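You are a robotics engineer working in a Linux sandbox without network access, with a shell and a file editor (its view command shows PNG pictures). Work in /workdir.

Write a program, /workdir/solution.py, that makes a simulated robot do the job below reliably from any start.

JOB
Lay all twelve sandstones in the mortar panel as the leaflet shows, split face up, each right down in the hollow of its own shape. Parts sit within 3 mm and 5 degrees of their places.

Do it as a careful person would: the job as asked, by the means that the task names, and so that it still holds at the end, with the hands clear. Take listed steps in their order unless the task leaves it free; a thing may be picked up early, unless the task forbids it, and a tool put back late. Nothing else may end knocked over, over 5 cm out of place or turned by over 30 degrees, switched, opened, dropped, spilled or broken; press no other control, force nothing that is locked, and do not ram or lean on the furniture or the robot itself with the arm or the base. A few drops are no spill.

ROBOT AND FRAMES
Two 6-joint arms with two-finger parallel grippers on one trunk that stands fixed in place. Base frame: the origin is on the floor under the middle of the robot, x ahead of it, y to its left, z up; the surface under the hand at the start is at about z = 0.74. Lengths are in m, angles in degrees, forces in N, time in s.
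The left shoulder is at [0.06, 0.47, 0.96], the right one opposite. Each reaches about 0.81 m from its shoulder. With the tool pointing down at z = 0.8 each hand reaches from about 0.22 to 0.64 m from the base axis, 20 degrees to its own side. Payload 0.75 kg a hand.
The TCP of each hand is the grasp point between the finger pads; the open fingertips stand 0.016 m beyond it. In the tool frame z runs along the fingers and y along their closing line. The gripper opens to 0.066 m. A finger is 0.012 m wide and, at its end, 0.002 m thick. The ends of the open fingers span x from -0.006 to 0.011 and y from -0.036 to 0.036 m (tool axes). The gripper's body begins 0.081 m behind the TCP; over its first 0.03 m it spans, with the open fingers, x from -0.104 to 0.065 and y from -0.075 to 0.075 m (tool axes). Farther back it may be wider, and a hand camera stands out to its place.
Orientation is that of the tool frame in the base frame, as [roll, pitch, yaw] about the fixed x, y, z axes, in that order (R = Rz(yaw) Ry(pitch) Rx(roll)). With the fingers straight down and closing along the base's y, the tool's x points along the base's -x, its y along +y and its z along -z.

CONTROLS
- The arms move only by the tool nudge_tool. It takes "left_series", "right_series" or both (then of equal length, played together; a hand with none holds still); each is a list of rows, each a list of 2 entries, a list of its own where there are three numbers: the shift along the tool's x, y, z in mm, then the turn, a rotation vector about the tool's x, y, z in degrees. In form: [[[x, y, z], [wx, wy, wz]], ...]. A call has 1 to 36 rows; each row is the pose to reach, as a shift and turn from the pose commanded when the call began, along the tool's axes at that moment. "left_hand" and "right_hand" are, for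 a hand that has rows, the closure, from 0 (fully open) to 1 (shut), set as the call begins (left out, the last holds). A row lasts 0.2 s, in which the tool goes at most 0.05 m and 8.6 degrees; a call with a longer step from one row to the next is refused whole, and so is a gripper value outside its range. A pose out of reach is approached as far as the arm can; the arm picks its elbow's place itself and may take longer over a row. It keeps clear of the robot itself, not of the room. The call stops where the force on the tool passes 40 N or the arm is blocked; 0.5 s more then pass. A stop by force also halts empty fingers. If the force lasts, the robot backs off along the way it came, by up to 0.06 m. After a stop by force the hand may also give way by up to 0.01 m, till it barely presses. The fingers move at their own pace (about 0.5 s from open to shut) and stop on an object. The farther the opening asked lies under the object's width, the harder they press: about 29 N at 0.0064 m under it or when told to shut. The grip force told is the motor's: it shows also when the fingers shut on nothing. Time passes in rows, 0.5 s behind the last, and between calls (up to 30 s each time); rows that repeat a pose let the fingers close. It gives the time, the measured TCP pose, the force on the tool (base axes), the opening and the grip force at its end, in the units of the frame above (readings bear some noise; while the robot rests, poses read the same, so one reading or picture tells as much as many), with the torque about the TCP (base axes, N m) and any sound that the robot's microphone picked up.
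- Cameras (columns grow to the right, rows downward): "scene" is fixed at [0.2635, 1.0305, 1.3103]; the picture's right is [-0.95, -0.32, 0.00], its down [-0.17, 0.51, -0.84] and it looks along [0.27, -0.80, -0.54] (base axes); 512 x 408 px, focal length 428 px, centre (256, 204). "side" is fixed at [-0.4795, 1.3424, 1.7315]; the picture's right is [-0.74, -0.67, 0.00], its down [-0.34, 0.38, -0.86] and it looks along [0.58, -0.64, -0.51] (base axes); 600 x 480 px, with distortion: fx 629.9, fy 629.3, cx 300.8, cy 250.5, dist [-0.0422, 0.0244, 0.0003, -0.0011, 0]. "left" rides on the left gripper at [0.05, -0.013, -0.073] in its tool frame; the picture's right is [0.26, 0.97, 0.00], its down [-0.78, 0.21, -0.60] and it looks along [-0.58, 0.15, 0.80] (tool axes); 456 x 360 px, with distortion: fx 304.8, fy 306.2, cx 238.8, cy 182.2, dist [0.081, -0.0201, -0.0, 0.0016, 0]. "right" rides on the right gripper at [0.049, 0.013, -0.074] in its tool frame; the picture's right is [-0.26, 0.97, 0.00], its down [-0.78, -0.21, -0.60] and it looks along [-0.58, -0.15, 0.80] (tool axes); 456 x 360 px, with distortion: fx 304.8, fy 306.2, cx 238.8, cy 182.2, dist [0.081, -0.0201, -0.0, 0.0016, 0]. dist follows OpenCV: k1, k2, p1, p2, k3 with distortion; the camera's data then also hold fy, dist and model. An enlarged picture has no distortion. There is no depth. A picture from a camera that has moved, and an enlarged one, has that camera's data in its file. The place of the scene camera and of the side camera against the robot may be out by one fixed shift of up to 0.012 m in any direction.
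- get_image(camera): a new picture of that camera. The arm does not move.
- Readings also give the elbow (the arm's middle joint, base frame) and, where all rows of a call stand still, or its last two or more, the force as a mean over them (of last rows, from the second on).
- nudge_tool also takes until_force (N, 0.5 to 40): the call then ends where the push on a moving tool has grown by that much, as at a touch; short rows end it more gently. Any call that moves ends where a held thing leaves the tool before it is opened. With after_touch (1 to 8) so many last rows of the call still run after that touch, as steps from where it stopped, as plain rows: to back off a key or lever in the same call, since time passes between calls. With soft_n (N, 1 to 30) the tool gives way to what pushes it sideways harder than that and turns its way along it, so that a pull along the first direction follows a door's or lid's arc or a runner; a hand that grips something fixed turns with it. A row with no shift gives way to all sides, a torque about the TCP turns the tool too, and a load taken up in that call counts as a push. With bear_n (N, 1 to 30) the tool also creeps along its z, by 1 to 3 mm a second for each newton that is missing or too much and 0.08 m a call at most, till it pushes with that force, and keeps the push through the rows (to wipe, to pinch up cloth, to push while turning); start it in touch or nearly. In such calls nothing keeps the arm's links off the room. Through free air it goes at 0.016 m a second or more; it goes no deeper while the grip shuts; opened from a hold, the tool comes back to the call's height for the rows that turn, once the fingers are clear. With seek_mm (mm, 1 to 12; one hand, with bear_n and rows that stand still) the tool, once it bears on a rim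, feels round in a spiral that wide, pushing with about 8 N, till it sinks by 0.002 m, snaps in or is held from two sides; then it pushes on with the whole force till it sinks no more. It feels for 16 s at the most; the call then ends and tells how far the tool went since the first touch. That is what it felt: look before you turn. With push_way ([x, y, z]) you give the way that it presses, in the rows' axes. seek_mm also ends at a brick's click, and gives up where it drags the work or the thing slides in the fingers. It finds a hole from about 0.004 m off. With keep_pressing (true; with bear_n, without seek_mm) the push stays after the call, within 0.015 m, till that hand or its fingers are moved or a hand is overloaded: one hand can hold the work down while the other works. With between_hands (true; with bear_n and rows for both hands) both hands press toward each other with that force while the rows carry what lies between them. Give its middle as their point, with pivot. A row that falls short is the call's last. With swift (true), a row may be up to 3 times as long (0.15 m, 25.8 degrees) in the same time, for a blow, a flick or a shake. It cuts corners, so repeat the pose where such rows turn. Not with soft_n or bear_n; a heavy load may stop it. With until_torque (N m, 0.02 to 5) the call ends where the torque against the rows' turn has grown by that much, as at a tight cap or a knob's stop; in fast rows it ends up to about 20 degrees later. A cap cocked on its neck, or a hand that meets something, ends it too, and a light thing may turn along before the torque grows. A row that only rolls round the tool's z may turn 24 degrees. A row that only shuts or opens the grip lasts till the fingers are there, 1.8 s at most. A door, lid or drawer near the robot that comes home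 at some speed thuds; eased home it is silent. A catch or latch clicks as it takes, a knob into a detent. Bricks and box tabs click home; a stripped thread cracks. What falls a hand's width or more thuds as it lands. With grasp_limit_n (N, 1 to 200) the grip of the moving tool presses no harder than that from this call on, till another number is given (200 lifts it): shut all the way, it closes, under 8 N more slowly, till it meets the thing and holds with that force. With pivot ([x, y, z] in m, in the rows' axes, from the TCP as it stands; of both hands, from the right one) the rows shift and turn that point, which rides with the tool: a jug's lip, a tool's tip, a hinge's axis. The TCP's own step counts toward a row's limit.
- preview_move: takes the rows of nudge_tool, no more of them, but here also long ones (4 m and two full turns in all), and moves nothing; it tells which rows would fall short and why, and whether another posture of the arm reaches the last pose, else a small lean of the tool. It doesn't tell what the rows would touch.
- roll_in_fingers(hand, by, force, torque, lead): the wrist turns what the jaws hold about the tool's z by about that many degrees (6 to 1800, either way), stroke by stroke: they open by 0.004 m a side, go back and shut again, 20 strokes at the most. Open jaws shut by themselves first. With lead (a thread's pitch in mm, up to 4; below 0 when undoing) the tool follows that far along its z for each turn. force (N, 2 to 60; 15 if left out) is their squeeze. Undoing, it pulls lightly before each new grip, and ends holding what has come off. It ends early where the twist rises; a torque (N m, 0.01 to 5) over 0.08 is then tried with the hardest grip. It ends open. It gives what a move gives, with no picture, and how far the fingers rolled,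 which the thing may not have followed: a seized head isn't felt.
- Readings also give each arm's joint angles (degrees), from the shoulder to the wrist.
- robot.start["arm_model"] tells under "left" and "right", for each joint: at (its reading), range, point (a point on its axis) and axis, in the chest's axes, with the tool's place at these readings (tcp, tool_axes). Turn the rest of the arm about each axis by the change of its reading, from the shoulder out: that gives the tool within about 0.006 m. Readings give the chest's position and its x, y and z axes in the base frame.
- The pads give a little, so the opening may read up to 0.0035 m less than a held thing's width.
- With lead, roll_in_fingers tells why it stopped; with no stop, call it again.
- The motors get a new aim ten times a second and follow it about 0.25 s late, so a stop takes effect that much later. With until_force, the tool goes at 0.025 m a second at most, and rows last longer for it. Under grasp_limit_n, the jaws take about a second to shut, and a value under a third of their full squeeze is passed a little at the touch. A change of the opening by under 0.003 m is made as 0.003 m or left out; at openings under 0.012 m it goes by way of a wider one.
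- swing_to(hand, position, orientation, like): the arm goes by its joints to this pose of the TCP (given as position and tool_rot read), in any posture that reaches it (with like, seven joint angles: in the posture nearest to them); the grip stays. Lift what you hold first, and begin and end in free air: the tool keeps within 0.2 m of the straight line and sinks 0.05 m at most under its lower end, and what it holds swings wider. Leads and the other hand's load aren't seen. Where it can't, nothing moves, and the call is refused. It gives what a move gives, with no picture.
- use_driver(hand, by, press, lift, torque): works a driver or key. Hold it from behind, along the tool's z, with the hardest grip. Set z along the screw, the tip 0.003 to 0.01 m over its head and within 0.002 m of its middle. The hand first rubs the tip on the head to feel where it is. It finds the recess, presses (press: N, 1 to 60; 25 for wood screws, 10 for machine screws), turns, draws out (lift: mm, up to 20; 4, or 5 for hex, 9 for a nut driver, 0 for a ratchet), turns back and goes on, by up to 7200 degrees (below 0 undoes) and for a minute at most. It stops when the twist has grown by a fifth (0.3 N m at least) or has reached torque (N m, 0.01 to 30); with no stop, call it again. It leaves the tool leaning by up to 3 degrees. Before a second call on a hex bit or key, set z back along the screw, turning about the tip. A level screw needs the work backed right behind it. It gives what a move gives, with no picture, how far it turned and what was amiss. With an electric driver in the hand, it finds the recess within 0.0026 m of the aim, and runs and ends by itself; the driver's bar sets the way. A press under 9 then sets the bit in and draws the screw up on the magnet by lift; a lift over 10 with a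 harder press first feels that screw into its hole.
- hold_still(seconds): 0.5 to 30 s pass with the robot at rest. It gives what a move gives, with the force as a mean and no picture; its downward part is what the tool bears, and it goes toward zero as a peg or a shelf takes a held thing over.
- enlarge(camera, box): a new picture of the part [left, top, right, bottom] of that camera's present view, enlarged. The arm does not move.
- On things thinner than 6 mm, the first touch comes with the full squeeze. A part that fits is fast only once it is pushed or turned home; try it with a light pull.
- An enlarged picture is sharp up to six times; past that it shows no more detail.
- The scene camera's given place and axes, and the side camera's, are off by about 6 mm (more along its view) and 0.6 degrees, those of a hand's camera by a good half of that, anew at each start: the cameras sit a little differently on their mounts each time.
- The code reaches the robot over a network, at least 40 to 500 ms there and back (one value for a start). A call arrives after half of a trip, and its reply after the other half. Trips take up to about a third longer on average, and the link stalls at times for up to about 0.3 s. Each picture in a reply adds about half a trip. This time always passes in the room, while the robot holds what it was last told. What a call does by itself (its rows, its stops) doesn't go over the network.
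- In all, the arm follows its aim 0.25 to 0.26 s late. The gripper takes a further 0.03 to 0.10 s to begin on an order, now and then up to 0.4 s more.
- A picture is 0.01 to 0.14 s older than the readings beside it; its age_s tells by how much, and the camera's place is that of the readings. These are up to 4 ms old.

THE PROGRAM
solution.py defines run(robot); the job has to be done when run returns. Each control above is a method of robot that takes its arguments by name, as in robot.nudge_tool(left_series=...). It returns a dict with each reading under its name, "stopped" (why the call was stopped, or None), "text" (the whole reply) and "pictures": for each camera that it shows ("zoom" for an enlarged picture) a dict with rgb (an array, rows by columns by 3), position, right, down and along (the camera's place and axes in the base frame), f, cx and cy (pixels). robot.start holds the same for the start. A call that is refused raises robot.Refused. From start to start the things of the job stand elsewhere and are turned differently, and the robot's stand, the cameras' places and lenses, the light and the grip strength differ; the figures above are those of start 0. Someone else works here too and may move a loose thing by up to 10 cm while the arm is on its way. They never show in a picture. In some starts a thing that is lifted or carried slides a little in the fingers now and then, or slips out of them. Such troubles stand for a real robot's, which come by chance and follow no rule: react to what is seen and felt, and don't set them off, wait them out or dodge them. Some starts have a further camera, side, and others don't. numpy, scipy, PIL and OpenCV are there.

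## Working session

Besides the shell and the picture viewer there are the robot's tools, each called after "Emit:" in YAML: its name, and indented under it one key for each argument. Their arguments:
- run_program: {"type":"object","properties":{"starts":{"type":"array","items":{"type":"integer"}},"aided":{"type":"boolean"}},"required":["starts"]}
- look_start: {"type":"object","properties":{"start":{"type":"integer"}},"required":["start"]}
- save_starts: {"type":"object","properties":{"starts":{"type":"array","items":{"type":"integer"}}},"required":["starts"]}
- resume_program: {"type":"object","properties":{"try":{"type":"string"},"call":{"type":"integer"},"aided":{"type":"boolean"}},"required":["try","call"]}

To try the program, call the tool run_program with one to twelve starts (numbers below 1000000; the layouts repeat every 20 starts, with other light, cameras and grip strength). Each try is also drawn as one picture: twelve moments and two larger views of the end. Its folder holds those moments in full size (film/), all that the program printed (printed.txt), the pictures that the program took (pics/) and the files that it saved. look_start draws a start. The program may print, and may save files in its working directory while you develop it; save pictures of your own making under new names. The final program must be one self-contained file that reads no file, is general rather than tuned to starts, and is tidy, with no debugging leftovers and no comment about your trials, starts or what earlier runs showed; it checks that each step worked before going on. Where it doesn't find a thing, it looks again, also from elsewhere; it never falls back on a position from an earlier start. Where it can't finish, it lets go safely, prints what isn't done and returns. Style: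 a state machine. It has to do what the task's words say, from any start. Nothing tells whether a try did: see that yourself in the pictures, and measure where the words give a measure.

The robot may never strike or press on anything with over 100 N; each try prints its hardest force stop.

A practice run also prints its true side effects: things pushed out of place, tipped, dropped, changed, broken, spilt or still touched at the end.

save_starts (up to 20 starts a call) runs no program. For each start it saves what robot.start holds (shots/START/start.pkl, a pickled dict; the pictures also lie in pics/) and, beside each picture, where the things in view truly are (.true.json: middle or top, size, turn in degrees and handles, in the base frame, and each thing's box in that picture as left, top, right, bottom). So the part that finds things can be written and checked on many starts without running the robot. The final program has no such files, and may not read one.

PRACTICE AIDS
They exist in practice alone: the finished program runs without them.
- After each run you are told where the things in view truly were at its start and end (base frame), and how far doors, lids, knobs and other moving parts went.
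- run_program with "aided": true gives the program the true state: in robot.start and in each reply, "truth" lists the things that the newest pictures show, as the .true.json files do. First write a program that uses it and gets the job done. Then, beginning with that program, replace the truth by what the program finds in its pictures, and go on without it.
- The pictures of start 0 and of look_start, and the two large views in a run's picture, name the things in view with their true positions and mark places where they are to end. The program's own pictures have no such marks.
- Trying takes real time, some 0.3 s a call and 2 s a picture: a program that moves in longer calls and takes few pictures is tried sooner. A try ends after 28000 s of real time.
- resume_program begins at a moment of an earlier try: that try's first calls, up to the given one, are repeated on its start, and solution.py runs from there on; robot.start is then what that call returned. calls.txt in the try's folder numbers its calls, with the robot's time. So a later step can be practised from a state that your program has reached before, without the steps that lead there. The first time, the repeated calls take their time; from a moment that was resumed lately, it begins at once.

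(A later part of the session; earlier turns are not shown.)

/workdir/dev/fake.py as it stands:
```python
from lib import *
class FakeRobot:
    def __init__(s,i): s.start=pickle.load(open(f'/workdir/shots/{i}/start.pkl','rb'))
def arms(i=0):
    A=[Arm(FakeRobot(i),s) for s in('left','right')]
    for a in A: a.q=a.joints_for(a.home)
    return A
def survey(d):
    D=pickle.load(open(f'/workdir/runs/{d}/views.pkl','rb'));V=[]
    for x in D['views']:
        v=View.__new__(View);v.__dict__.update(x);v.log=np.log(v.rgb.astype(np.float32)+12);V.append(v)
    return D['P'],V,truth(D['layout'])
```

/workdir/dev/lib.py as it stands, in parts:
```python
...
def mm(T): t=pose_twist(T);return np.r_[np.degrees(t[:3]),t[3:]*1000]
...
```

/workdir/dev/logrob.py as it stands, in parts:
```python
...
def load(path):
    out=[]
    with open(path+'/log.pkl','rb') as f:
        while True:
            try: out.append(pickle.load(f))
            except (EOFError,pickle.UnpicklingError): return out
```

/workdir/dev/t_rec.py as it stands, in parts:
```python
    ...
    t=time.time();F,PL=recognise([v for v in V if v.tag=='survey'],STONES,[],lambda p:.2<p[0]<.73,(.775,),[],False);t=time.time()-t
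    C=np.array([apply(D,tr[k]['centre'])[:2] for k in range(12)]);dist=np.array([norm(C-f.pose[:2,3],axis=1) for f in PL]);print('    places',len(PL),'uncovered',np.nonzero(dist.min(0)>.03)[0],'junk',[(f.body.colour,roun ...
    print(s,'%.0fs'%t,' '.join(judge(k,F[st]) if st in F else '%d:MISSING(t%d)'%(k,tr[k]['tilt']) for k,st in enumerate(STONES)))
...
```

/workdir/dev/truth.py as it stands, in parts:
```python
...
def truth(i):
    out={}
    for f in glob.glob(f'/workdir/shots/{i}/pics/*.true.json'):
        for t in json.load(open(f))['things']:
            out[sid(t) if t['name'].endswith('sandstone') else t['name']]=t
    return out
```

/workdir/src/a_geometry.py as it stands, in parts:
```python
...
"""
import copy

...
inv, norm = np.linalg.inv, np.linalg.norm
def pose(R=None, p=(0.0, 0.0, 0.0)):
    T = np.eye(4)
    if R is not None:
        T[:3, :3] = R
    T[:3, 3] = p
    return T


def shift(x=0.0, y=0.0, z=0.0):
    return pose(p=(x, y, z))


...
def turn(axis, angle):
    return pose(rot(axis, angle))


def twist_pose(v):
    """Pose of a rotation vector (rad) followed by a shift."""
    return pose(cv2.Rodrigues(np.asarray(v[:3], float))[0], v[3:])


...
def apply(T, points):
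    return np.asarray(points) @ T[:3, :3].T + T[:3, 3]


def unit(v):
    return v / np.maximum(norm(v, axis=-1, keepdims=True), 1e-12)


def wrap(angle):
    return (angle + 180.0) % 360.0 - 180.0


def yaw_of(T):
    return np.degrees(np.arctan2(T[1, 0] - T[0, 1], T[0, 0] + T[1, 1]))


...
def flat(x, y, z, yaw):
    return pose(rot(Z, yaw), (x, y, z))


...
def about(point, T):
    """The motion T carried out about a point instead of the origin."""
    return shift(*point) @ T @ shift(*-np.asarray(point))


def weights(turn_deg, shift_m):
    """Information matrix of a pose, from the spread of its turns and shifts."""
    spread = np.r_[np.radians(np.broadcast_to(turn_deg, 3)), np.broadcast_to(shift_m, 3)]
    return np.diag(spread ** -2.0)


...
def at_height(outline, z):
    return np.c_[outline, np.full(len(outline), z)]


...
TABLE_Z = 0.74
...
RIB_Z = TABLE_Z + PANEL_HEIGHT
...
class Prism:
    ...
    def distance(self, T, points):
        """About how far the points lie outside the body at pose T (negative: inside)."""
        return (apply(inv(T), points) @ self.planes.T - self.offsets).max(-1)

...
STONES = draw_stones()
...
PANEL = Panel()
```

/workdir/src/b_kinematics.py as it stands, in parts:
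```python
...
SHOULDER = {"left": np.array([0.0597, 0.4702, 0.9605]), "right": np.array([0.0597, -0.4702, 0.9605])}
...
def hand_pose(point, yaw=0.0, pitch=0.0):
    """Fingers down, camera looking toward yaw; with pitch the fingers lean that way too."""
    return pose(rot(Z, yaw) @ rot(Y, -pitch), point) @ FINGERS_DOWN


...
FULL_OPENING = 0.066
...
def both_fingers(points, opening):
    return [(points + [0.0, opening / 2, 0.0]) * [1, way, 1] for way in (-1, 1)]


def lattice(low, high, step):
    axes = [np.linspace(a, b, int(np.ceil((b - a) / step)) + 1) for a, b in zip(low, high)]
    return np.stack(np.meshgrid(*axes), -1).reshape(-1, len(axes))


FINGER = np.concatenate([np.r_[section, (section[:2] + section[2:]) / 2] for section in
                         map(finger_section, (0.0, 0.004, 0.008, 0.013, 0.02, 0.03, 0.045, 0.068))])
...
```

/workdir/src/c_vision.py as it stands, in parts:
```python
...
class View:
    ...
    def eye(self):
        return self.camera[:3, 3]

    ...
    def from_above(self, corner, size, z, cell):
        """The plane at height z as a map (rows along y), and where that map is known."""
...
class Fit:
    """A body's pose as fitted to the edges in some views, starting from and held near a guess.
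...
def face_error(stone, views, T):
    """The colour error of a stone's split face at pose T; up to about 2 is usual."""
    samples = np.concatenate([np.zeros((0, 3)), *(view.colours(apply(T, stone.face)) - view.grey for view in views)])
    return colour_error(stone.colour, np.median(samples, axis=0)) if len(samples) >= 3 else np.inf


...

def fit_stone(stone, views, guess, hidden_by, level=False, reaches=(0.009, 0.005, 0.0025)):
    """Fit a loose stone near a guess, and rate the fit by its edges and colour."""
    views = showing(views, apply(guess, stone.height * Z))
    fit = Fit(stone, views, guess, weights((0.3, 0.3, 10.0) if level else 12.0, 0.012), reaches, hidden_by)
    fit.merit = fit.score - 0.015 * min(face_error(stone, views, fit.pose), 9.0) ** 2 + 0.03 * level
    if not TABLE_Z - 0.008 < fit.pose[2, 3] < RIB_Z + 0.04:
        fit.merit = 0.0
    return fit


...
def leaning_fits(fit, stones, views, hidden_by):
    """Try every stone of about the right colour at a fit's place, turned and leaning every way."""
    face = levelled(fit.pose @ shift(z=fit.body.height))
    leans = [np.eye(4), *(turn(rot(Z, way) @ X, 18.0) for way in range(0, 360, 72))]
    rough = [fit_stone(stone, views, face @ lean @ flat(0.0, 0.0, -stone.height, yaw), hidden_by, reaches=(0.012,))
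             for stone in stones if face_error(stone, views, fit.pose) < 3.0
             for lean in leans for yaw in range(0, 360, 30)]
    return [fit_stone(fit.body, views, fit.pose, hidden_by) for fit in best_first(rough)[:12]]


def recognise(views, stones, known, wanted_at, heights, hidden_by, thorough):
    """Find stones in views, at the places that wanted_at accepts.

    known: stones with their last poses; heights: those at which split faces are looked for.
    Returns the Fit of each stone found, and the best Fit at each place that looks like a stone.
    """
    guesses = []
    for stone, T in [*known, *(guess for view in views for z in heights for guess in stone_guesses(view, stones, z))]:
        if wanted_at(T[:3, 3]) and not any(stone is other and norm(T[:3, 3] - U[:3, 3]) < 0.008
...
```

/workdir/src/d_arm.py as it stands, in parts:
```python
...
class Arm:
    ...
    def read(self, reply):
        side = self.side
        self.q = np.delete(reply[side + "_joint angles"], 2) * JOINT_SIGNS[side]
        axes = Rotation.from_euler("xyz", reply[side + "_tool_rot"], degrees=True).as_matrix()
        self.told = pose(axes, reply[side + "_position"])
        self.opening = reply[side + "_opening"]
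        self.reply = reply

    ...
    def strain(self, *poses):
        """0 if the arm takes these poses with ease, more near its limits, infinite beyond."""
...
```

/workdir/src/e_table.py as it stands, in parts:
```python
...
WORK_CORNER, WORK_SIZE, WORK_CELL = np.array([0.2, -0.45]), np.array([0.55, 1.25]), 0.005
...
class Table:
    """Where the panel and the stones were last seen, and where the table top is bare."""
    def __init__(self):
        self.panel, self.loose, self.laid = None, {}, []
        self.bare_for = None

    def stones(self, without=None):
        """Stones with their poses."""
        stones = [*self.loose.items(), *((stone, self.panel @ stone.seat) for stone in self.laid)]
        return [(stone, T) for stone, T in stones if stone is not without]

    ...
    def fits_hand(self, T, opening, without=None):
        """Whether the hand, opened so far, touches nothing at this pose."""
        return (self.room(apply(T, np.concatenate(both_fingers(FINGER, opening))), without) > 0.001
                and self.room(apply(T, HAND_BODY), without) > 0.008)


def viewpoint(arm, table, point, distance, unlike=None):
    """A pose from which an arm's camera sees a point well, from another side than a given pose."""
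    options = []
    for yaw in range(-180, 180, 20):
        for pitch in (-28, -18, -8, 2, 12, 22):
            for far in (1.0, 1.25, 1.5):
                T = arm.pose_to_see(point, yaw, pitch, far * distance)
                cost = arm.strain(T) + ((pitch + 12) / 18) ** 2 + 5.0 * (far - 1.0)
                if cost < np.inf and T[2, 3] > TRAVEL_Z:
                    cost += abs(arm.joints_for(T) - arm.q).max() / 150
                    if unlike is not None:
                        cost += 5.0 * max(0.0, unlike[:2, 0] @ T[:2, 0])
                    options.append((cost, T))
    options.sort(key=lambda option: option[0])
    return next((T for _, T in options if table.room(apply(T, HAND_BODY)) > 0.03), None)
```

```bash
cd /workdir/dev; cat > t_basin.py <<'E'
from fake import *
import time
TR=pickle.load(open('/workdir/view/tr.pkl','rb'));rng=np.random.default_rng(0)
cases=[]
for s in range(10):
    P,V,tr=survey(f'008_start{s}')
    for k in range(12):
        W=[v for v in V if v.tag==k]
        if len(W)==2: f=fit_stone(STONES[k],W,TR[s][k],[]);cases.append((s,k,W,f));
print([(s,k,round(float(f.merit),2)) for s,k,W,f in cases])
for sched in((.009,.005,.0025),(.014,.009,.005,.0025),(.02,.014,.009,.005,.0025),(.012,.012,.008,.005,.0025)):
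    ok=[];t=time.time();rng=np.random.default_rng(0)
    for s,k,W,f in cases:
        n=0
        for _ in range(12):
            T=f.pose@about(Z*.025,twist_pose(np.r_[np.radians(rng.normal(size=3)*[7,7,9]),rng.normal(size=3)*.005]))
            g=fit_stone(STONES[k],W,T,[],reaches=sched);e=mm(inv(f.pose)@g.pose);n+=norm(e[:3])<4 and norm(e[3:])<2.5
        ok.append(int(n))
    print(sched,ok,np.mean(ok)/12,'%.0f ms'%((time.time()-t)/len(cases)/12*1000))
E
python t_basin.py
```

```text
[(0, 10, 0.6), (0, 11, 0.64), (1, 3, 0.55), (2, 1, 0.78), (3, 6, 0.74), (3, 10, 0.76), (4, 6, 0.72), (4, 11, 0.68), (5, 1, 0.75), (6, 0, 0.67), (6, 4, 0.67), (7, 0, 0.68), (7, 1, 0.67), (7, 6, 0.76), (7, 11, 0.69), (8, 10, 0.68)]
(0.009, 0.005, 0.0025) [9, 7, 8, 9, 11, 9, 9, 8, 7, 11, 8, 9, 11, 11, 9, 10] 0.7604166666666666 10 ms
(0.014, 0.009, 0.005, 0.0025) [12, 8, 12, 10, 11, 12, 11, 5, 12, 12, 12, 12, 12, 11, 12, 11] 0.9114583333333334 14 ms
(0.02, 0.014, 0.009, 0.005, 0.0025) [12, 8, 12, 11, 12, 12, 12, 0, 12, 12, 12, 12, 12, 11, 12, 12] 0.90625 20 ms
(0.012, 0.012, 0.008, 0.005, 0.0025) [12, 9, 12, 10, 11, 12, 11, 4, 12, 12, 12, 12, 12, 11, 12, 12] 0.9166666666666666 18 ms
```

```bash
cd /workdir; python - <<'E'
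p='src/c_vision.py';s=open(p).read()
s=s.replace("def fit_stone(stone, views, guess, hidden_by, level=False, reaches=(0.009, 0.005, 0.0025)):","def fit_stone(stone, views, guess, hidden_by, level=False):")
s=s.replace("""    fit = Fit(stone, views, guess, weights((0.3, 0.3, 10.0) if level else 12.0, 0.012), reaches, hidden_by)
""","""    hold = weights((0.3, 0.3, 10.0) if level else 12.0, 0.012)
    fit = Fit(stone, views, guess, hold, (0.013, 0.008, 0.005, 0.0025), hidden_by)
""")
a=s.index("    rough = [fit_stone(");b=s.index("def recognise(")
s=s[:a]+'''    return [fit_stone(stone, views, face @ lean @ flat(0.0, 0.0, -stone.height, yaw), hidden_by)
            for stone in stones if face_error(stone, views, fit.pose) < 3.0
            for lean in leans for yaw in range(0, 360, 30)]


'''+s[b:]
open(p,'w').write(s)
p='dev/t_rec.py';s=open(p).read()
s=s.replace("print('    places'","0 and print('    places'")
open(p,'w').write(s)
E
cd dev; (python t_rec.py 0 1 2 3 4 > ../view/o1.txt &  python t_rec.py 5 6 7 8 9 > ../view/o2.txt; wait); cat ../view/o1.txt ../view/o2.txt
```

```text
0 6s 0:0.61 1:0.73 2:0.85 3:0.72 4:0.61 5:0.63 6:0.68 7:0.73 8:0.61 9:0.77 10:0.68 11:MISSING(t17)
    close [0s] 0:0.83 [0s] 3:0.78 [0s] 6:0.80 [0s] 9:0.79 [3s] 10:0.63 [4s] 11:0.67
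1 8s 0:0.55 1:0.57 2:0.71 3:0.55 4:0.57 5:0.52(BAD d2 y180 t0/0) 6:0.65(BAD d206 y77 t7/0) 7:0.72 8:0.64 9:0.59(BAD d6 y1 t7/0) 10:0.56 11:MISSING(t0)
    close [2s] 2:0.79 [3s] 3:0.54 [0s] 5:0.82(BAD d5 y180 t0/0) [0s] 8:0.84 [2s] 11:0.69
2 6s 0:0.62 1:0.65(BAD d4 y1 t0/12) 2:0.76 3:0.55(BAD d7 y0 t7/0) 4:0.66 5:0.59 6:0.74 7:0.70 8:0.66 9:0.74 10:0.62 11:0.75
    close [0s] 1:0.78 [0s] 4:0.76 [0s] 7:0.76 [0s] 10:0.84
3 7s 0:0.60 1:0.79 2:MISSING(t0) 3:0.65 4:0.70(BAD d657 y99 t0/0) 5:0.65 6:0.74 7:0.78 8:0.58 9:0.77 10:0.64 11:0.67
    close [2s] 0:0.67(BAD d8 y2 t4/0) [1s] 3:0.75 [4s] 6:0.74 [0s] 9:0.80 [4s] 10:0.76
4 5s 0:0.58 1:0.71 2:0.78 3:0.62 4:0.66 5:0.63 6:0.64 7:0.79 8:0.64 9:0.70 10:0.62 11:MISSING(t17)
    close [4s] 2:0.73 [0s] 5:0.79 [3s] 6:0.72 [0s] 8:0.81 [3s] 11:0.68
5 6s 0:0.61 1:0.73 2:0.82 3:0.69 4:0.69 5:0.73 6:0.60 7:0.71 8:0.71 9:0.74 10:0.61 11:0.67
    close [0s] 1:0.75 [0s] 4:0.79 [0s] 7:0.80 [0s] 10:0.80
6 8s 0:MISSING(t16) 1:0.71 2:0.78 3:0.58 4:0.61 5:0.63 6:0.64 7:0.71 8:0.61 9:0.75 10:0.66 11:0.76
    close [3s] 0:0.67 [1s] 3:0.75(BAD d5 y1 t7/0) [5s] 4:0.69 [0s] 6:0.81 [0s] 9:0.79
7 6s 0:MISSING(t17) 1:0.77 2:0.63 3:0.63 4:0.63 5:0.66 6:0.64 7:0.74 8:0.69(BAD d8 y0 t2/0) 9:0.72 10:0.68 11:0.51(BAD d7 y91 t7/16)
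    close [6s] 0:0.68 [4s] 1:0.71 [0s] 2:0.79 [1s] 5:0.75 [0s] 6:0.76 [0s] 8:0.80(BAD d9 y0 t0/0) [4s] 11:0.70
8 5s 0:0.57 1:0.63 2:0.79 3:0.61 4:0.62 5:0.63 6:0.78 7:0.66 8:0.62 9:0.66 10:MISSING(t16) 11:0.71
    close [0s] 1:0.80 [0s] 4:0.77 [1s] 7:0.82 [2s] 10:0.68
9 8s 0:0.62 1:0.70 2:0.71 3:0.54 4:0.67 5:0.63 6:0.76 7:0.71 8:0.69 9:0.73 10:0.60 11:0.71
    close [0s] 0:0.83 [0s] 3:0.82 [0s] 6:0.76 [0s] 9:0.78
```

```bash
cd /workdir; python - <<'E'
p='src/e_table.py';s=open(p).read()
s=s.replace("""        self.bare_for = None
""","""        self.bare = None
""")
s=s.replace("""

def viewpoint(""",'''
    def map_bare(self, views):
        """Note for each cell of the work area how far the bare table top reaches round it."""
        maps = [view.from_above(WORK_CORNER, WORK_SIZE, TABLE_Z, WORK_CELL) for view in views]
        hues = np.array([-np.diff(image - view.grey) for (image, _), view in zip(maps, views)])
        known = np.array([known for _, known in maps])
        wooden = known & (norm(hues - np.median(hues[known], axis=0), axis=-1) < 0.15)
        bare = np.pad(np.uint8(wooden.sum(0) > 0.6 * known.sum(0)), 1)
        self.bare = WORK_CELL * cv2.distanceTransform(cv2.medianBlur(bare, 3), cv2.DIST_L2, 5)[1:-1, 1:-1]

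    def bare_round(self, points):
        cells = np.rint((points[:, :2] - WORK_CORNER) / WORK_CELL).astype(int)
        columns, rows = np.clip(cells, 0, np.array(self.bare.shape[::-1]) - 1).T
        return self.bare[rows, columns]

    def free_spots(self, stone):
        """Places on the bare table where this stone could lie any way round."""
        spots = at_height(lattice(WORK_CORNER, WORK_CORNER + WORK_SIZE, 0.025), TABLE_Z + 0.02)
        free = self.bare_round(spots) > stone.radius + 0.012
        for body, T in [(PANEL, self.panel), *self.stones(without=stone)]:
            free &= body.distance(T, spots) > stone.radius + 0.02
        return spots[free, :2]


def viewpoint(''')
open(p,'w').write(s)
E
cat > src/f_plan.py <<'E'
# ---------------------------------------------------------------------------------------------
# Choosing grips.  A cost rates how awkward something is; what can't be done costs infinity.
# ---------------------------------------------------------------------------------------------

RELEASE_GAP = 0.005   # by which the fingers open inside the joints between the stones
DETOUR_COST = 3.0     # of putting a stone down on the table and taking it anew


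class Grip:
    """A way to take a stone by its two parallel sides.

    hand: the pose of the hand in the stone's frame; skew and roll turn it out of square with
    the stone, which then has to give as the fingers shut.
    """

    def __init__(self, stone, flip, pitch, along, height, skew=0.0, roll=0.0):
        tip = np.array([along, stone.mid_y, height + 0.003 * abs(np.sin(np.radians(pitch)))])
        self.square = hand_pose(tip, flip, pitch)
        self.hand = about(tip, turn(Z, skew) @ turn(X, roll)) @ self.square
        self.depth = stone.height - tip[2]
        self.cost = (pitch / 24) ** 2 + (along / 0.011) ** 2 + abs(skew) / 3 + abs(roll) / 2


@functools.cache
def grips(stone, laying):
    """Shallow and square grips for laying, or any grips for fetching; the easiest first."""
    first, last = stone.outline[[0, 3], 0].max() + 0.012, stone.outline[[1, 2], 0].min() - 0.012
    alongs = np.unique(np.clip([-0.018, -0.012, -0.006, 0.0, 0.006, 0.012, 0.018], first, last))
    pitches = (-30, -24, -16, -8, 0, 8, 16, 24, 30, 35, 40, 44)
    if laying:
        ways = [(0.0155, 0, 0)]
    else:
        ways = itertools.product((0.011, 0.0155), (0, -8, 8, -16, 16, -24, 24), (0, -6, 6, -12, 12))
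    options = [Grip(stone, flip, pitch, along, *way)
               for way in ways for flip in (0, 180) for pitch in pitches for along in alongs]
    return sorted(options, key=lambda grip: grip.cost - grip.depth)


def raised(T, height):
    return shift(z=height) @ T


def way_out(hand):
    """The direction in which open fingers leave a stone: as near to upward as they can."""
    return unit(Z - hand[2, 1] * hand[:3, 1])


def put_cost(arm, table, stone, hand):
    """Cost of bringing a stone down to this pose of the hand, and of letting go there."""
    cost = arm.strain(hand, raised(hand, 0.055))
    return cost if cost < np.inf and table.fits_hand(hand, stone.width + RELEASE_GAP, stone) else np.inf


def plan_lay(arm, table, stone, hold):
    """Cost of laying a stone that has pose hold in the hand, and its pose in the panel's frame.

    Where the arm can't reach otherwise, the stone comes down with one long side first.
    """
    best = np.inf, None
    for roll in (0, -3, 3, -6, 6):
        if abs(roll) < best[0]:
            rise = stone.width / 2 * np.sin(np.radians(abs(roll)))
            seat = stone.seat @ shift(z=rise) @ about(stone.mid_y * Y, turn(X, roll))
            cost = abs(roll) + put_cost(arm, table, stone, table.panel @ seat @ inv(hold))
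            best = min(best, (cost, seat), key=lambda option: option[0])
    return best


def ways_to_lay(arms, table, stone, within=2.5):
    """Cost, arm and grip of the easiest ways to lay a stone, wherever it may come from."""
    ways, least = [], np.inf
    for grip in grips(stone, True):
        if grip.cost > least + within:
            break
        for arm in arms:
            cost = grip.cost + plan_lay(arm, table, stone, inv(grip.hand))[0]
            ways.append((cost, arm, grip))
            least = min(least, cost)
    return sorted((way for way in ways if way[0] < least + within), key=lambda way: way[0])


def lay_cost(arms, table, stone):
    return min((way[0] for way in ways_to_lay(arms, table, stone, 1e-6)), default=np.inf)


def pick_opening(table, stone, place, grip):
    """The widest opening with which the fingers get round a stone at this place, or None."""
    hand = place @ grip.hand
    for opening in (FULL_OPENING, stone.width + 0.016, stone.width + 0.008):
        fingers = apply(hand, np.concatenate(both_fingers(FINGER, opening)))
        if (opening <= FULL_OPENING and stone.distance(place, fingers).min() > 0.0015
                and all(table.fits_hand(shift(*back * way_out(hand)) @ hand, opening, stone) for back in (0.0, 0.02))):
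            return opening
    return None


def plan_pick(arms, table, stone, detour_cost, avoid=()):
    """Arm, grip and opening for taking a stone; one that can go on to lay it unless that is awkward."""
    place, best, plan = table.loose[stone], np.inf, None
    detour = detour_cost + min(lay_cost(arms, table, stone), 20.0)
    for laying in (True, False):
        for grip in grips(stone, laying):
            base = grip.cost + (0.0 if laying else detour)
            if base >= best:
                break
            hand = place @ grip.hand
            for arm in arms:
                cost = base + arm.strain(hand, raised(hand, 0.05))
                cost += sum(3.0 for failed in avoid if norm(failed.hand - grip.hand) < 0.2)
                if laying and cost < best:
                    cost += plan_lay(arm, table, stone, inv(grip.hand))[0]
                opening = pick_opening(table, stone, place, grip) if cost < best else None
                if opening:
                    best, plan = cost, (arm, grip, opening)
    return plan


def plan_set_down(arm, arms, table, stone, hold):
    """A pose on the bare table for a held stone, from which it can then be taken for laying."""
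    ways = ways_to_lay(arms, table, stone)[:12] or [(0.0, arm, grips(stone, True)[0])]
    ends = np.array([arm.hand[:2, 3], (table.panel @ stone.seat)[:2, 3]])
    spots = sorted((3.0 * norm(ends - spot, axis=1).sum(), *spot) for spot in table.free_spots(stone))
    leans = [(0.0, np.eye(4))] + [(angle / 3, turn(axis, way * angle))
                                  for angle in (10, 20, 30) for axis in (X, Y) for way in (-1, 1)]
    best, plan = np.inf, None
    for (awkward, lean), (far, x, y) in itertools.product(leans, spots):
        for yaw in range(0, 360, 30) if awkward + far + ways[0][0] < best else ():
            place = flat(x, y, TABLE_Z, yaw)
            release = raised(place @ lean, -apply(lean, stone.foot)[:, 2].min())
            first = awkward + far + put_cost(arm, table, stone, release @ inv(hold))
            for cost, other, grip in ways:
                if first + cost < best:
                    cost += first + other.strain(place @ grip.hand, raised(place @ grip.hand, 0.06))
                    if cost < best and pick_opening(table, stone, place, grip):
                        best, plan = cost, release
    return plan


E
sed -i 's/^import copy$/import copy\nimport functools\nimport itertools/' src/a_geometry.py
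cd dev; cat > t_plan.py <<'E'
from fake import *
import time
TR=pickle.load(open('/workdir/view/tr.pkl','rb'))
A=arms()
for a in A: a.offsets[:]=0
def layout(i):
    tr=truth(i);tb=Table();tp=tr['mortar panel'];tb.panel=flat(*tp['centre'][:2],RIB_Z,tp['yaw'])
    for k,st in enumerate(STONES):
        t=tr[k];T=flat(*t['centre'][:2],t['centre'][2]-.0125,t['yaw'])
        if t['tilt']>0 and i in TR and k in TR[i]: T=pose(TR[i][k][:3,:3],t['centre'])@shift(z=-.0125)
        elif t['tilt']==0: T[2,3]=t['foot_top_z'][0]
        tb.loose[st]=T
    return tb,tr
def desc(g):
    e=Rotation.from_matrix((g.hand@inv(g.square))[:3,:3]).as_euler('xyz',degrees=True);pit=np.degrees(np.arcsin(g.square[2,0]))
    return 'p%d a%d'%(round(-pit),round(g.square[0,3]*1000))+(' s%d r%d'%(round(e[2]),round(e[0])) if abs(e).max()>1 else '')
if __name__=='__main__':
  for i in map(int,sys.argv[1:]):
    tb,tr=layout(i);t=time.time();o=[];L=[]
    for k,st in enumerate(STONES):
        L.append(lay_cost(A,tb,st));p=plan_pick(A,tb,st,DETOUR_COST)
        if p is None: o.append('%d:NONE(t%d)'%(k,tr[k]['tilt']))
        else:
            a,g,op=p;d=g in grips(st,True)
            if g.cost>3 or op<.066: o.append('%d:%s%s[%s%s]'%(k,a.side[0],'D' if d else 'f',desc(g),'' if op==.066 else ' o%d'%(op*1000)))
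            else: o.append('%d:%s%s'%(k,a.side[0],'D' if d else 'f'))
        del tb.loose[st];tb.laid.append(st)
    print(i,'%.0fs'%(time.time()-t),'lay',np.round(L,1).tolist(),'\n     ',' '.join(o),flush=True)
E
(python t_plan.py 0 1 2 3 4 5 6 7 8 9 > ../view/o1.txt &  python t_plan.py 10 11 12 13 14 15 16 17 18 19 > ../view/o2.txt; wait); cat ../view/o1.txt ../view/o2.txt
```

```text
0 6s lay [0.0, 0.0, 0.0, 0.4, 0.0, 0.0, 0.0, 0.4, 0.0, 0.0, 0.0, 0.4] 
      0:rf[p40 a12] 1:lD 2:lD 3:rf 4:rf 5:rf 6:lD 7:lf 8:rf 9:lD 10:rf[p40 a6] 11:lf[p-30 a-6 s0 r-6]
1 1s lay [0.0, 0.0, 0.3, 2.8, 0.0, 0.0, 0.0, 0.1, 0.0, 0.0, 0.0, 0.0] 
      0:rf[p-30 a0 s-8 r-12] 1:lD 2:lD 3:rf[p-8 a0 o54] 4:rf[p0 a0 o54] 5:rf 6:lD 7:lD 8:rf 9:lD 10:rf 11:lD
2 0s lay [0.0, 0.0, 0.2, 2.6, 0.0, 0.0, 0.0, 0.2, 0.0, 0.0, 0.0, 0.0] 
      0:rf 1:lD 2:lD 3:rf 4:rf 5:rf 6:lD 7:lD 8:rf 9:lD 10:rf 11:lD
3 1s lay [0.0, 0.0, 0.0, 0.0, 0.0, 0.0, 0.0, 0.4, 0.0, 0.0, 0.4, 3.4] 
      0:rf[p40 a-6 s24 r0] 1:lD 2:lD 3:rf 4:rD 5:rf 6:lD 7:lf 8:rD 9:lD 10:rf 11:lf
4 1s lay [4.1, 0.5, 0.0, 0.0, 2.0, 0.1, 0.0, 0.0, 0.6, 0.0, 0.0, 0.0] 
      0:rf[p40 a-6] 1:lD 2:lD 3:rf 4:rf 5:rf 6:lD 7:lD 8:rf 9:lD 10:rf 11:lf[p40 a-6 s0 r-6]
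5 1s lay [0.4, 0.0, 0.0, 0.0, 0.1, 0.0, 0.0, 0.0, 0.0, 0.0, 0.0, 0.0] 
      0:rf[p35 a6 s-16 r12] 1:lD 2:lD 3:lD 4:rf 5:rf 6:lD 7:lD 8:rf 9:lD 10:rf 11:lD
6 1s lay [0.0, 0.0, 1.1, 8.7, 0.0, 0.0, 0.1, 1.0, 0.0, 0.0, 0.0, 0.1] 
      0:rf[p44 a12] 1:lD 2:lD 3:rD[p44 a6] 4:rf 5:rf 6:lD 7:lf 8:rf 9:lD 10:rf[p-8 a0 s0 r-6] 11:lD
7 1s lay [0.0, 0.0, 1.0, 8.0, 0.0, 0.0, 0.1, 1.0, 0.0, 0.0, 0.0, 0.1] 
      0:rf[p44 a18 s-8 r0] 1:lD 2:lD 3:rf 4:rf 5:rf 6:lD 7:lf 8:rf 9:lD 10:rf 11:lD
8 1s lay [inf, 3.5, 0.4, 0.0, 8.9, 1.0, 0.0, 0.0, 1.4, 0.1, 0.0, 0.0] 
      0:rf 1:lf 2:lD 3:rD 4:rf[p0 a0 o46] 5:rf 6:lD 7:lD 8:rf 9:lD 10:rf[p44 a-18 s-8 r-6] 11:lD
9 0s lay [0.0, 0.0, 0.2, 2.6, 0.0, 0.0, 0.0, 0.2, 0.0, 0.0, 0.0, 0.0] 
      0:rf 1:lD 2:lD 3:lD 4:rf 5:rf 6:lD 7:lD 8:rf 9:lD 10:rf 11:lD
10 6s lay [0.0, 0.0, 0.0, 0.3, 0.0, 0.0, 0.0, 0.4, 0.0, 0.0, 0.0, 1.0] 
      0:rf[p-30 a-6 s0 r12] 1:lD 2:lD 3:rf 4:rf 5:rf 6:lD 7:lf 8:rf 9:lD 10:rf 11:lf
11 0s lay [0.0, 0.0, 0.0, 0.1, 0.0, 0.0, 0.0, 0.1, 0.0, 0.0, 0.0, 0.4] 
      0:rf 1:lD 2:lD 3:lD 4:rf 5:rf 6:lD 7:lD 8:rf 9:lD 10:rf[p-16 a0 s0 r-6] 11:lf
12 0s lay [1.4, 0.1, 0.0, 0.0, 0.1, 0.0, 0.0, 0.0, 0.0, 0.0, 0.0, 0.0] 
      0:rf[p40 a-6] 1:lD 2:lD 3:rD 4:rf 5:rf 6:lD 7:lD 8:rf 9:lD 10:rf 11:lD
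13 1s lay [0.0, 0.0, 0.0, 0.1, 0.0, 0.0, 0.0, 0.1, 0.0, 0.0, 0.0, 0.4] 
      0:rf[p35 a6 s-8 r12] 1:lD 2:lD 3:rf 4:rf 5:rf 6:lD 7:lD 8:rf 9:lD 10:rf 11:lf
14 1s lay [0.0, 0.0, 1.1, 8.7, 0.0, 0.0, 0.1, 1.0, 0.0, 0.0, 0.0, 0.1] 
      0:rf[p35 a6 s-16 r12] 1:lD 2:lD 3:rD[p40 a12] 4:rf 5:rf 6:lD 7:lD 8:rf 9:lD 10:rf 11:lf
15 1s lay [0.0, 0.0, 1.1, 5.6, 0.0, 0.0, 0.0, 1.0, 0.0, 0.0, 0.0, 0.1] 
      0:rf[p-24 a0 s0 r12] 1:lD 2:lD 3:rD[p44 a6] 4:rf 5:rf 6:lD 7:lf 8:rf 9:lD 10:rf 11:lD
16 1s lay [0.0, 0.0, 0.4, 3.1, 0.0, 0.0, 0.0, 0.2, 0.0, 0.0, 0.0, 0.0] 
      0:rf[p40 a6 s-16 r0] 1:lD 2:lD 3:rf 4:rf 5:rf 6:lD 7:lD 8:rf 9:lD 10:rf 11:lf
17 0s lay [0.0, 0.0, 0.2, 2.6, 0.0, 0.0, 0.0, 0.2, 0.0, 0.0, 0.0, 0.0] 
      0:rf 1:lD 2:lD 3:lD 4:rf 5:rf 6:lD 7:lD 8:rf 9:lD 10:rf 11:lD
18 1s lay [0.0, 0.0, 0.0, 0.0, 0.0, 0.0, 0.0, 0.0, 0.0, 0.0, 0.0, 0.0] 
      0:lf[p35 a0 s16 r12] 1:lD 2:lD 3:lD 4:rf 5:rf 6:lD 7:lD 8:rf 9:lD 10:NONE(t0) 11:lf
19 1s lay [0.0, 0.0, 0.0, 0.1, 0.0, 0.0, 0.0, 0.8, 0.0, 0.0, 0.5, 4.4] 
      0:rf[p-24 a6 s0 r12] 1:lD 2:lD 3:rf 4:rf 5:rf 6:lD 7:lD 8:rD 9:lD 10:rf 11:lf
```

```bash
cd /workdir/dev; python - <<'E'
from t_plan import *
for i in range(20):
    tb,tr=layout(i)
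    for k in (0,10):
        T=tb.loose[STONES[k]];o=[]
        for s in('right','left'):
            d=T[:2,3]-SHOULDER[s][:2];o.append('%s r=%.3f ang=%d'%(s[0],norm(d),wrap(2*(yaw_of(T)-np.degrees(np.arctan2(d[1],d[0]))))/2))
        if norm(T[:2,3]-SHOULDER['right'][:2])>.655: print(i,k,T[:2,3].round(3),'tilt',tr[k]['tilt'],o)
E
```

```text
0 0 [ 0.64 -0.11] tilt 0 ['r r=0.677 ang=-45', 'l r=0.821 ang=31']
0 10 [ 0.66 -0.21] tilt 14 ['r r=0.657 ang=25', 'l r=0.912 ang=-82']
1 0 [ 0.64 -0.14] tilt 0 ['r r=0.669 ang=68', 'l r=0.842 ang=-35']
2 0 [ 0.6  -0.09] tilt 0 ['r r=0.667 ang=24', 'l r=0.779 ang=-74']
3 0 [ 0.65 -0.1 ] tilt 0 ['r r=0.698 ang=-55', 'l r=0.823 ang=19']
4 0 [ 0.67 -0.13] tilt 0 ['r r=0.700 ang=-27', 'l r=0.852 ang=46']
5 0 [ 0.63 -0.07] tilt 0 ['r r=0.695 ang=62', 'l r=0.788 ang=-39']
5 10 [ 0.65 -0.16] tilt 0 ['r r=0.669 ang=-26', 'l r=0.862 ang=47']
6 0 [ 0.68 -0.15] tilt 16 ['r r=0.694 ang=-23', 'l r=0.879 ang=48']
7 0 [ 0.67 -0.14] tilt 17 ['r r=0.694 ang=21', 'l r=0.867 ang=-85']
8 0 [ 0.66 -0.15] tilt 0 ['r r=0.678 ang=-22', 'l r=0.861 ang=52']
8 10 [ 0.68 -0.24] tilt 16 ['r r=0.660 ang=49', 'l r=0.947 ang=-61']
9 0 [ 0.63 -0.08] tilt 0 ['r r=0.690 ang=5', 'l r=0.789 ang=84']
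9 10 [ 0.66 -0.18] tilt 0 ['r r=0.663 ang=46', 'l r=0.883 ang=-60']
10 0 [ 0.61 -0.09] tilt 0 ['r r=0.670 ang=-63', 'l r=0.785 ang=16']
11 0 [ 0.63 -0.07] tilt 0 ['r r=0.692 ang=-6', 'l r=0.788 ang=71']
12 0 [ 0.64 -0.11] tilt 0 ['r r=0.685 ang=-39', 'l r=0.825 ang=36']
13 0 [ 0.62 -0.08] tilt 0 ['r r=0.682 ang=61', 'l r=0.782 ang=-38']
14 0 [ 0.68 -0.16] tilt 26 ['r r=0.691 ang=63', 'l r=0.878 ang=-43']
15 0 [ 0.63 -0.13] tilt 0 ['r r=0.659 ang=61', 'l r=0.827 ang=-41']
16 0 [ 0.62 -0.09] tilt 0 ['r r=0.678 ang=60', 'l r=0.795 ang=-41']
16 10 [ 0.67 -0.19] tilt 0 ['r r=0.672 ang=-36', 'l r=0.896 ang=35']
17 0 [ 0.65 -0.13] tilt 0 ['r r=0.678 ang=25', 'l r=0.844 ang=-79']
18 0 [0.6  0.05] tilt 0 ['r r=0.746 ang=29', 'l r=0.685 ang=-68']
18 10 [ 0.66 -0.17] tilt 0 ['r r=0.669 ang=79', 'l r=0.881 ang=-26']
19 0 [ 0.62 -0.11] tilt 0 ['r r=0.663 ang=67', 'l r=0.807 ang=-33']
```

Emit:
look_start:
  start: 18

```text
t: 0.0
left_position: [0.4171, 0.2533, 0.9792]
left_tool_rot: [179.3, -1.0, 179.8]
left_contact_force: [0.0, 0.3, -0.2]
left_ft_torque: [0.01, -0.02, 0.01]
left_opening: 0.0661
left_grasp_force: 0.0
left_joint angles: [31.3, 13.5, 0.0, 87.9, 0.0, 79.9, 31.0]
left_elbow: [0.169, 0.404, 1.2379]
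right_position: [0.2713, -0.1002, 1.0625]
right_tool_rot: [-178.9, -0.6, -179.7]
right_contact_force: [0.0, 0.1, 0.0]
right_ft_torque: [0.01, -0.03, -0.03]
right_opening: 0.0661
right_grasp_force: 0.1
right_joint angles: [60.2, 14.2, 0.0, 70.8, 0.1, 96.2, 59.9]
right_elbow: [0.125, -0.356, 1.236]
chest position: [-0.0001, 0.0001, 0.9599]
chest axes: [[1.0, 0.0, 0.0], [0.0, 1.0, 0.0], [0.0, 0.0, 1.0]]
pictures: runs/009_start18/pics/000_scene.png, runs/009_start18/pics/000_right.png, runs/009_start18/pics/000_left.png, runs/009_start18/pics/000_side.png
```

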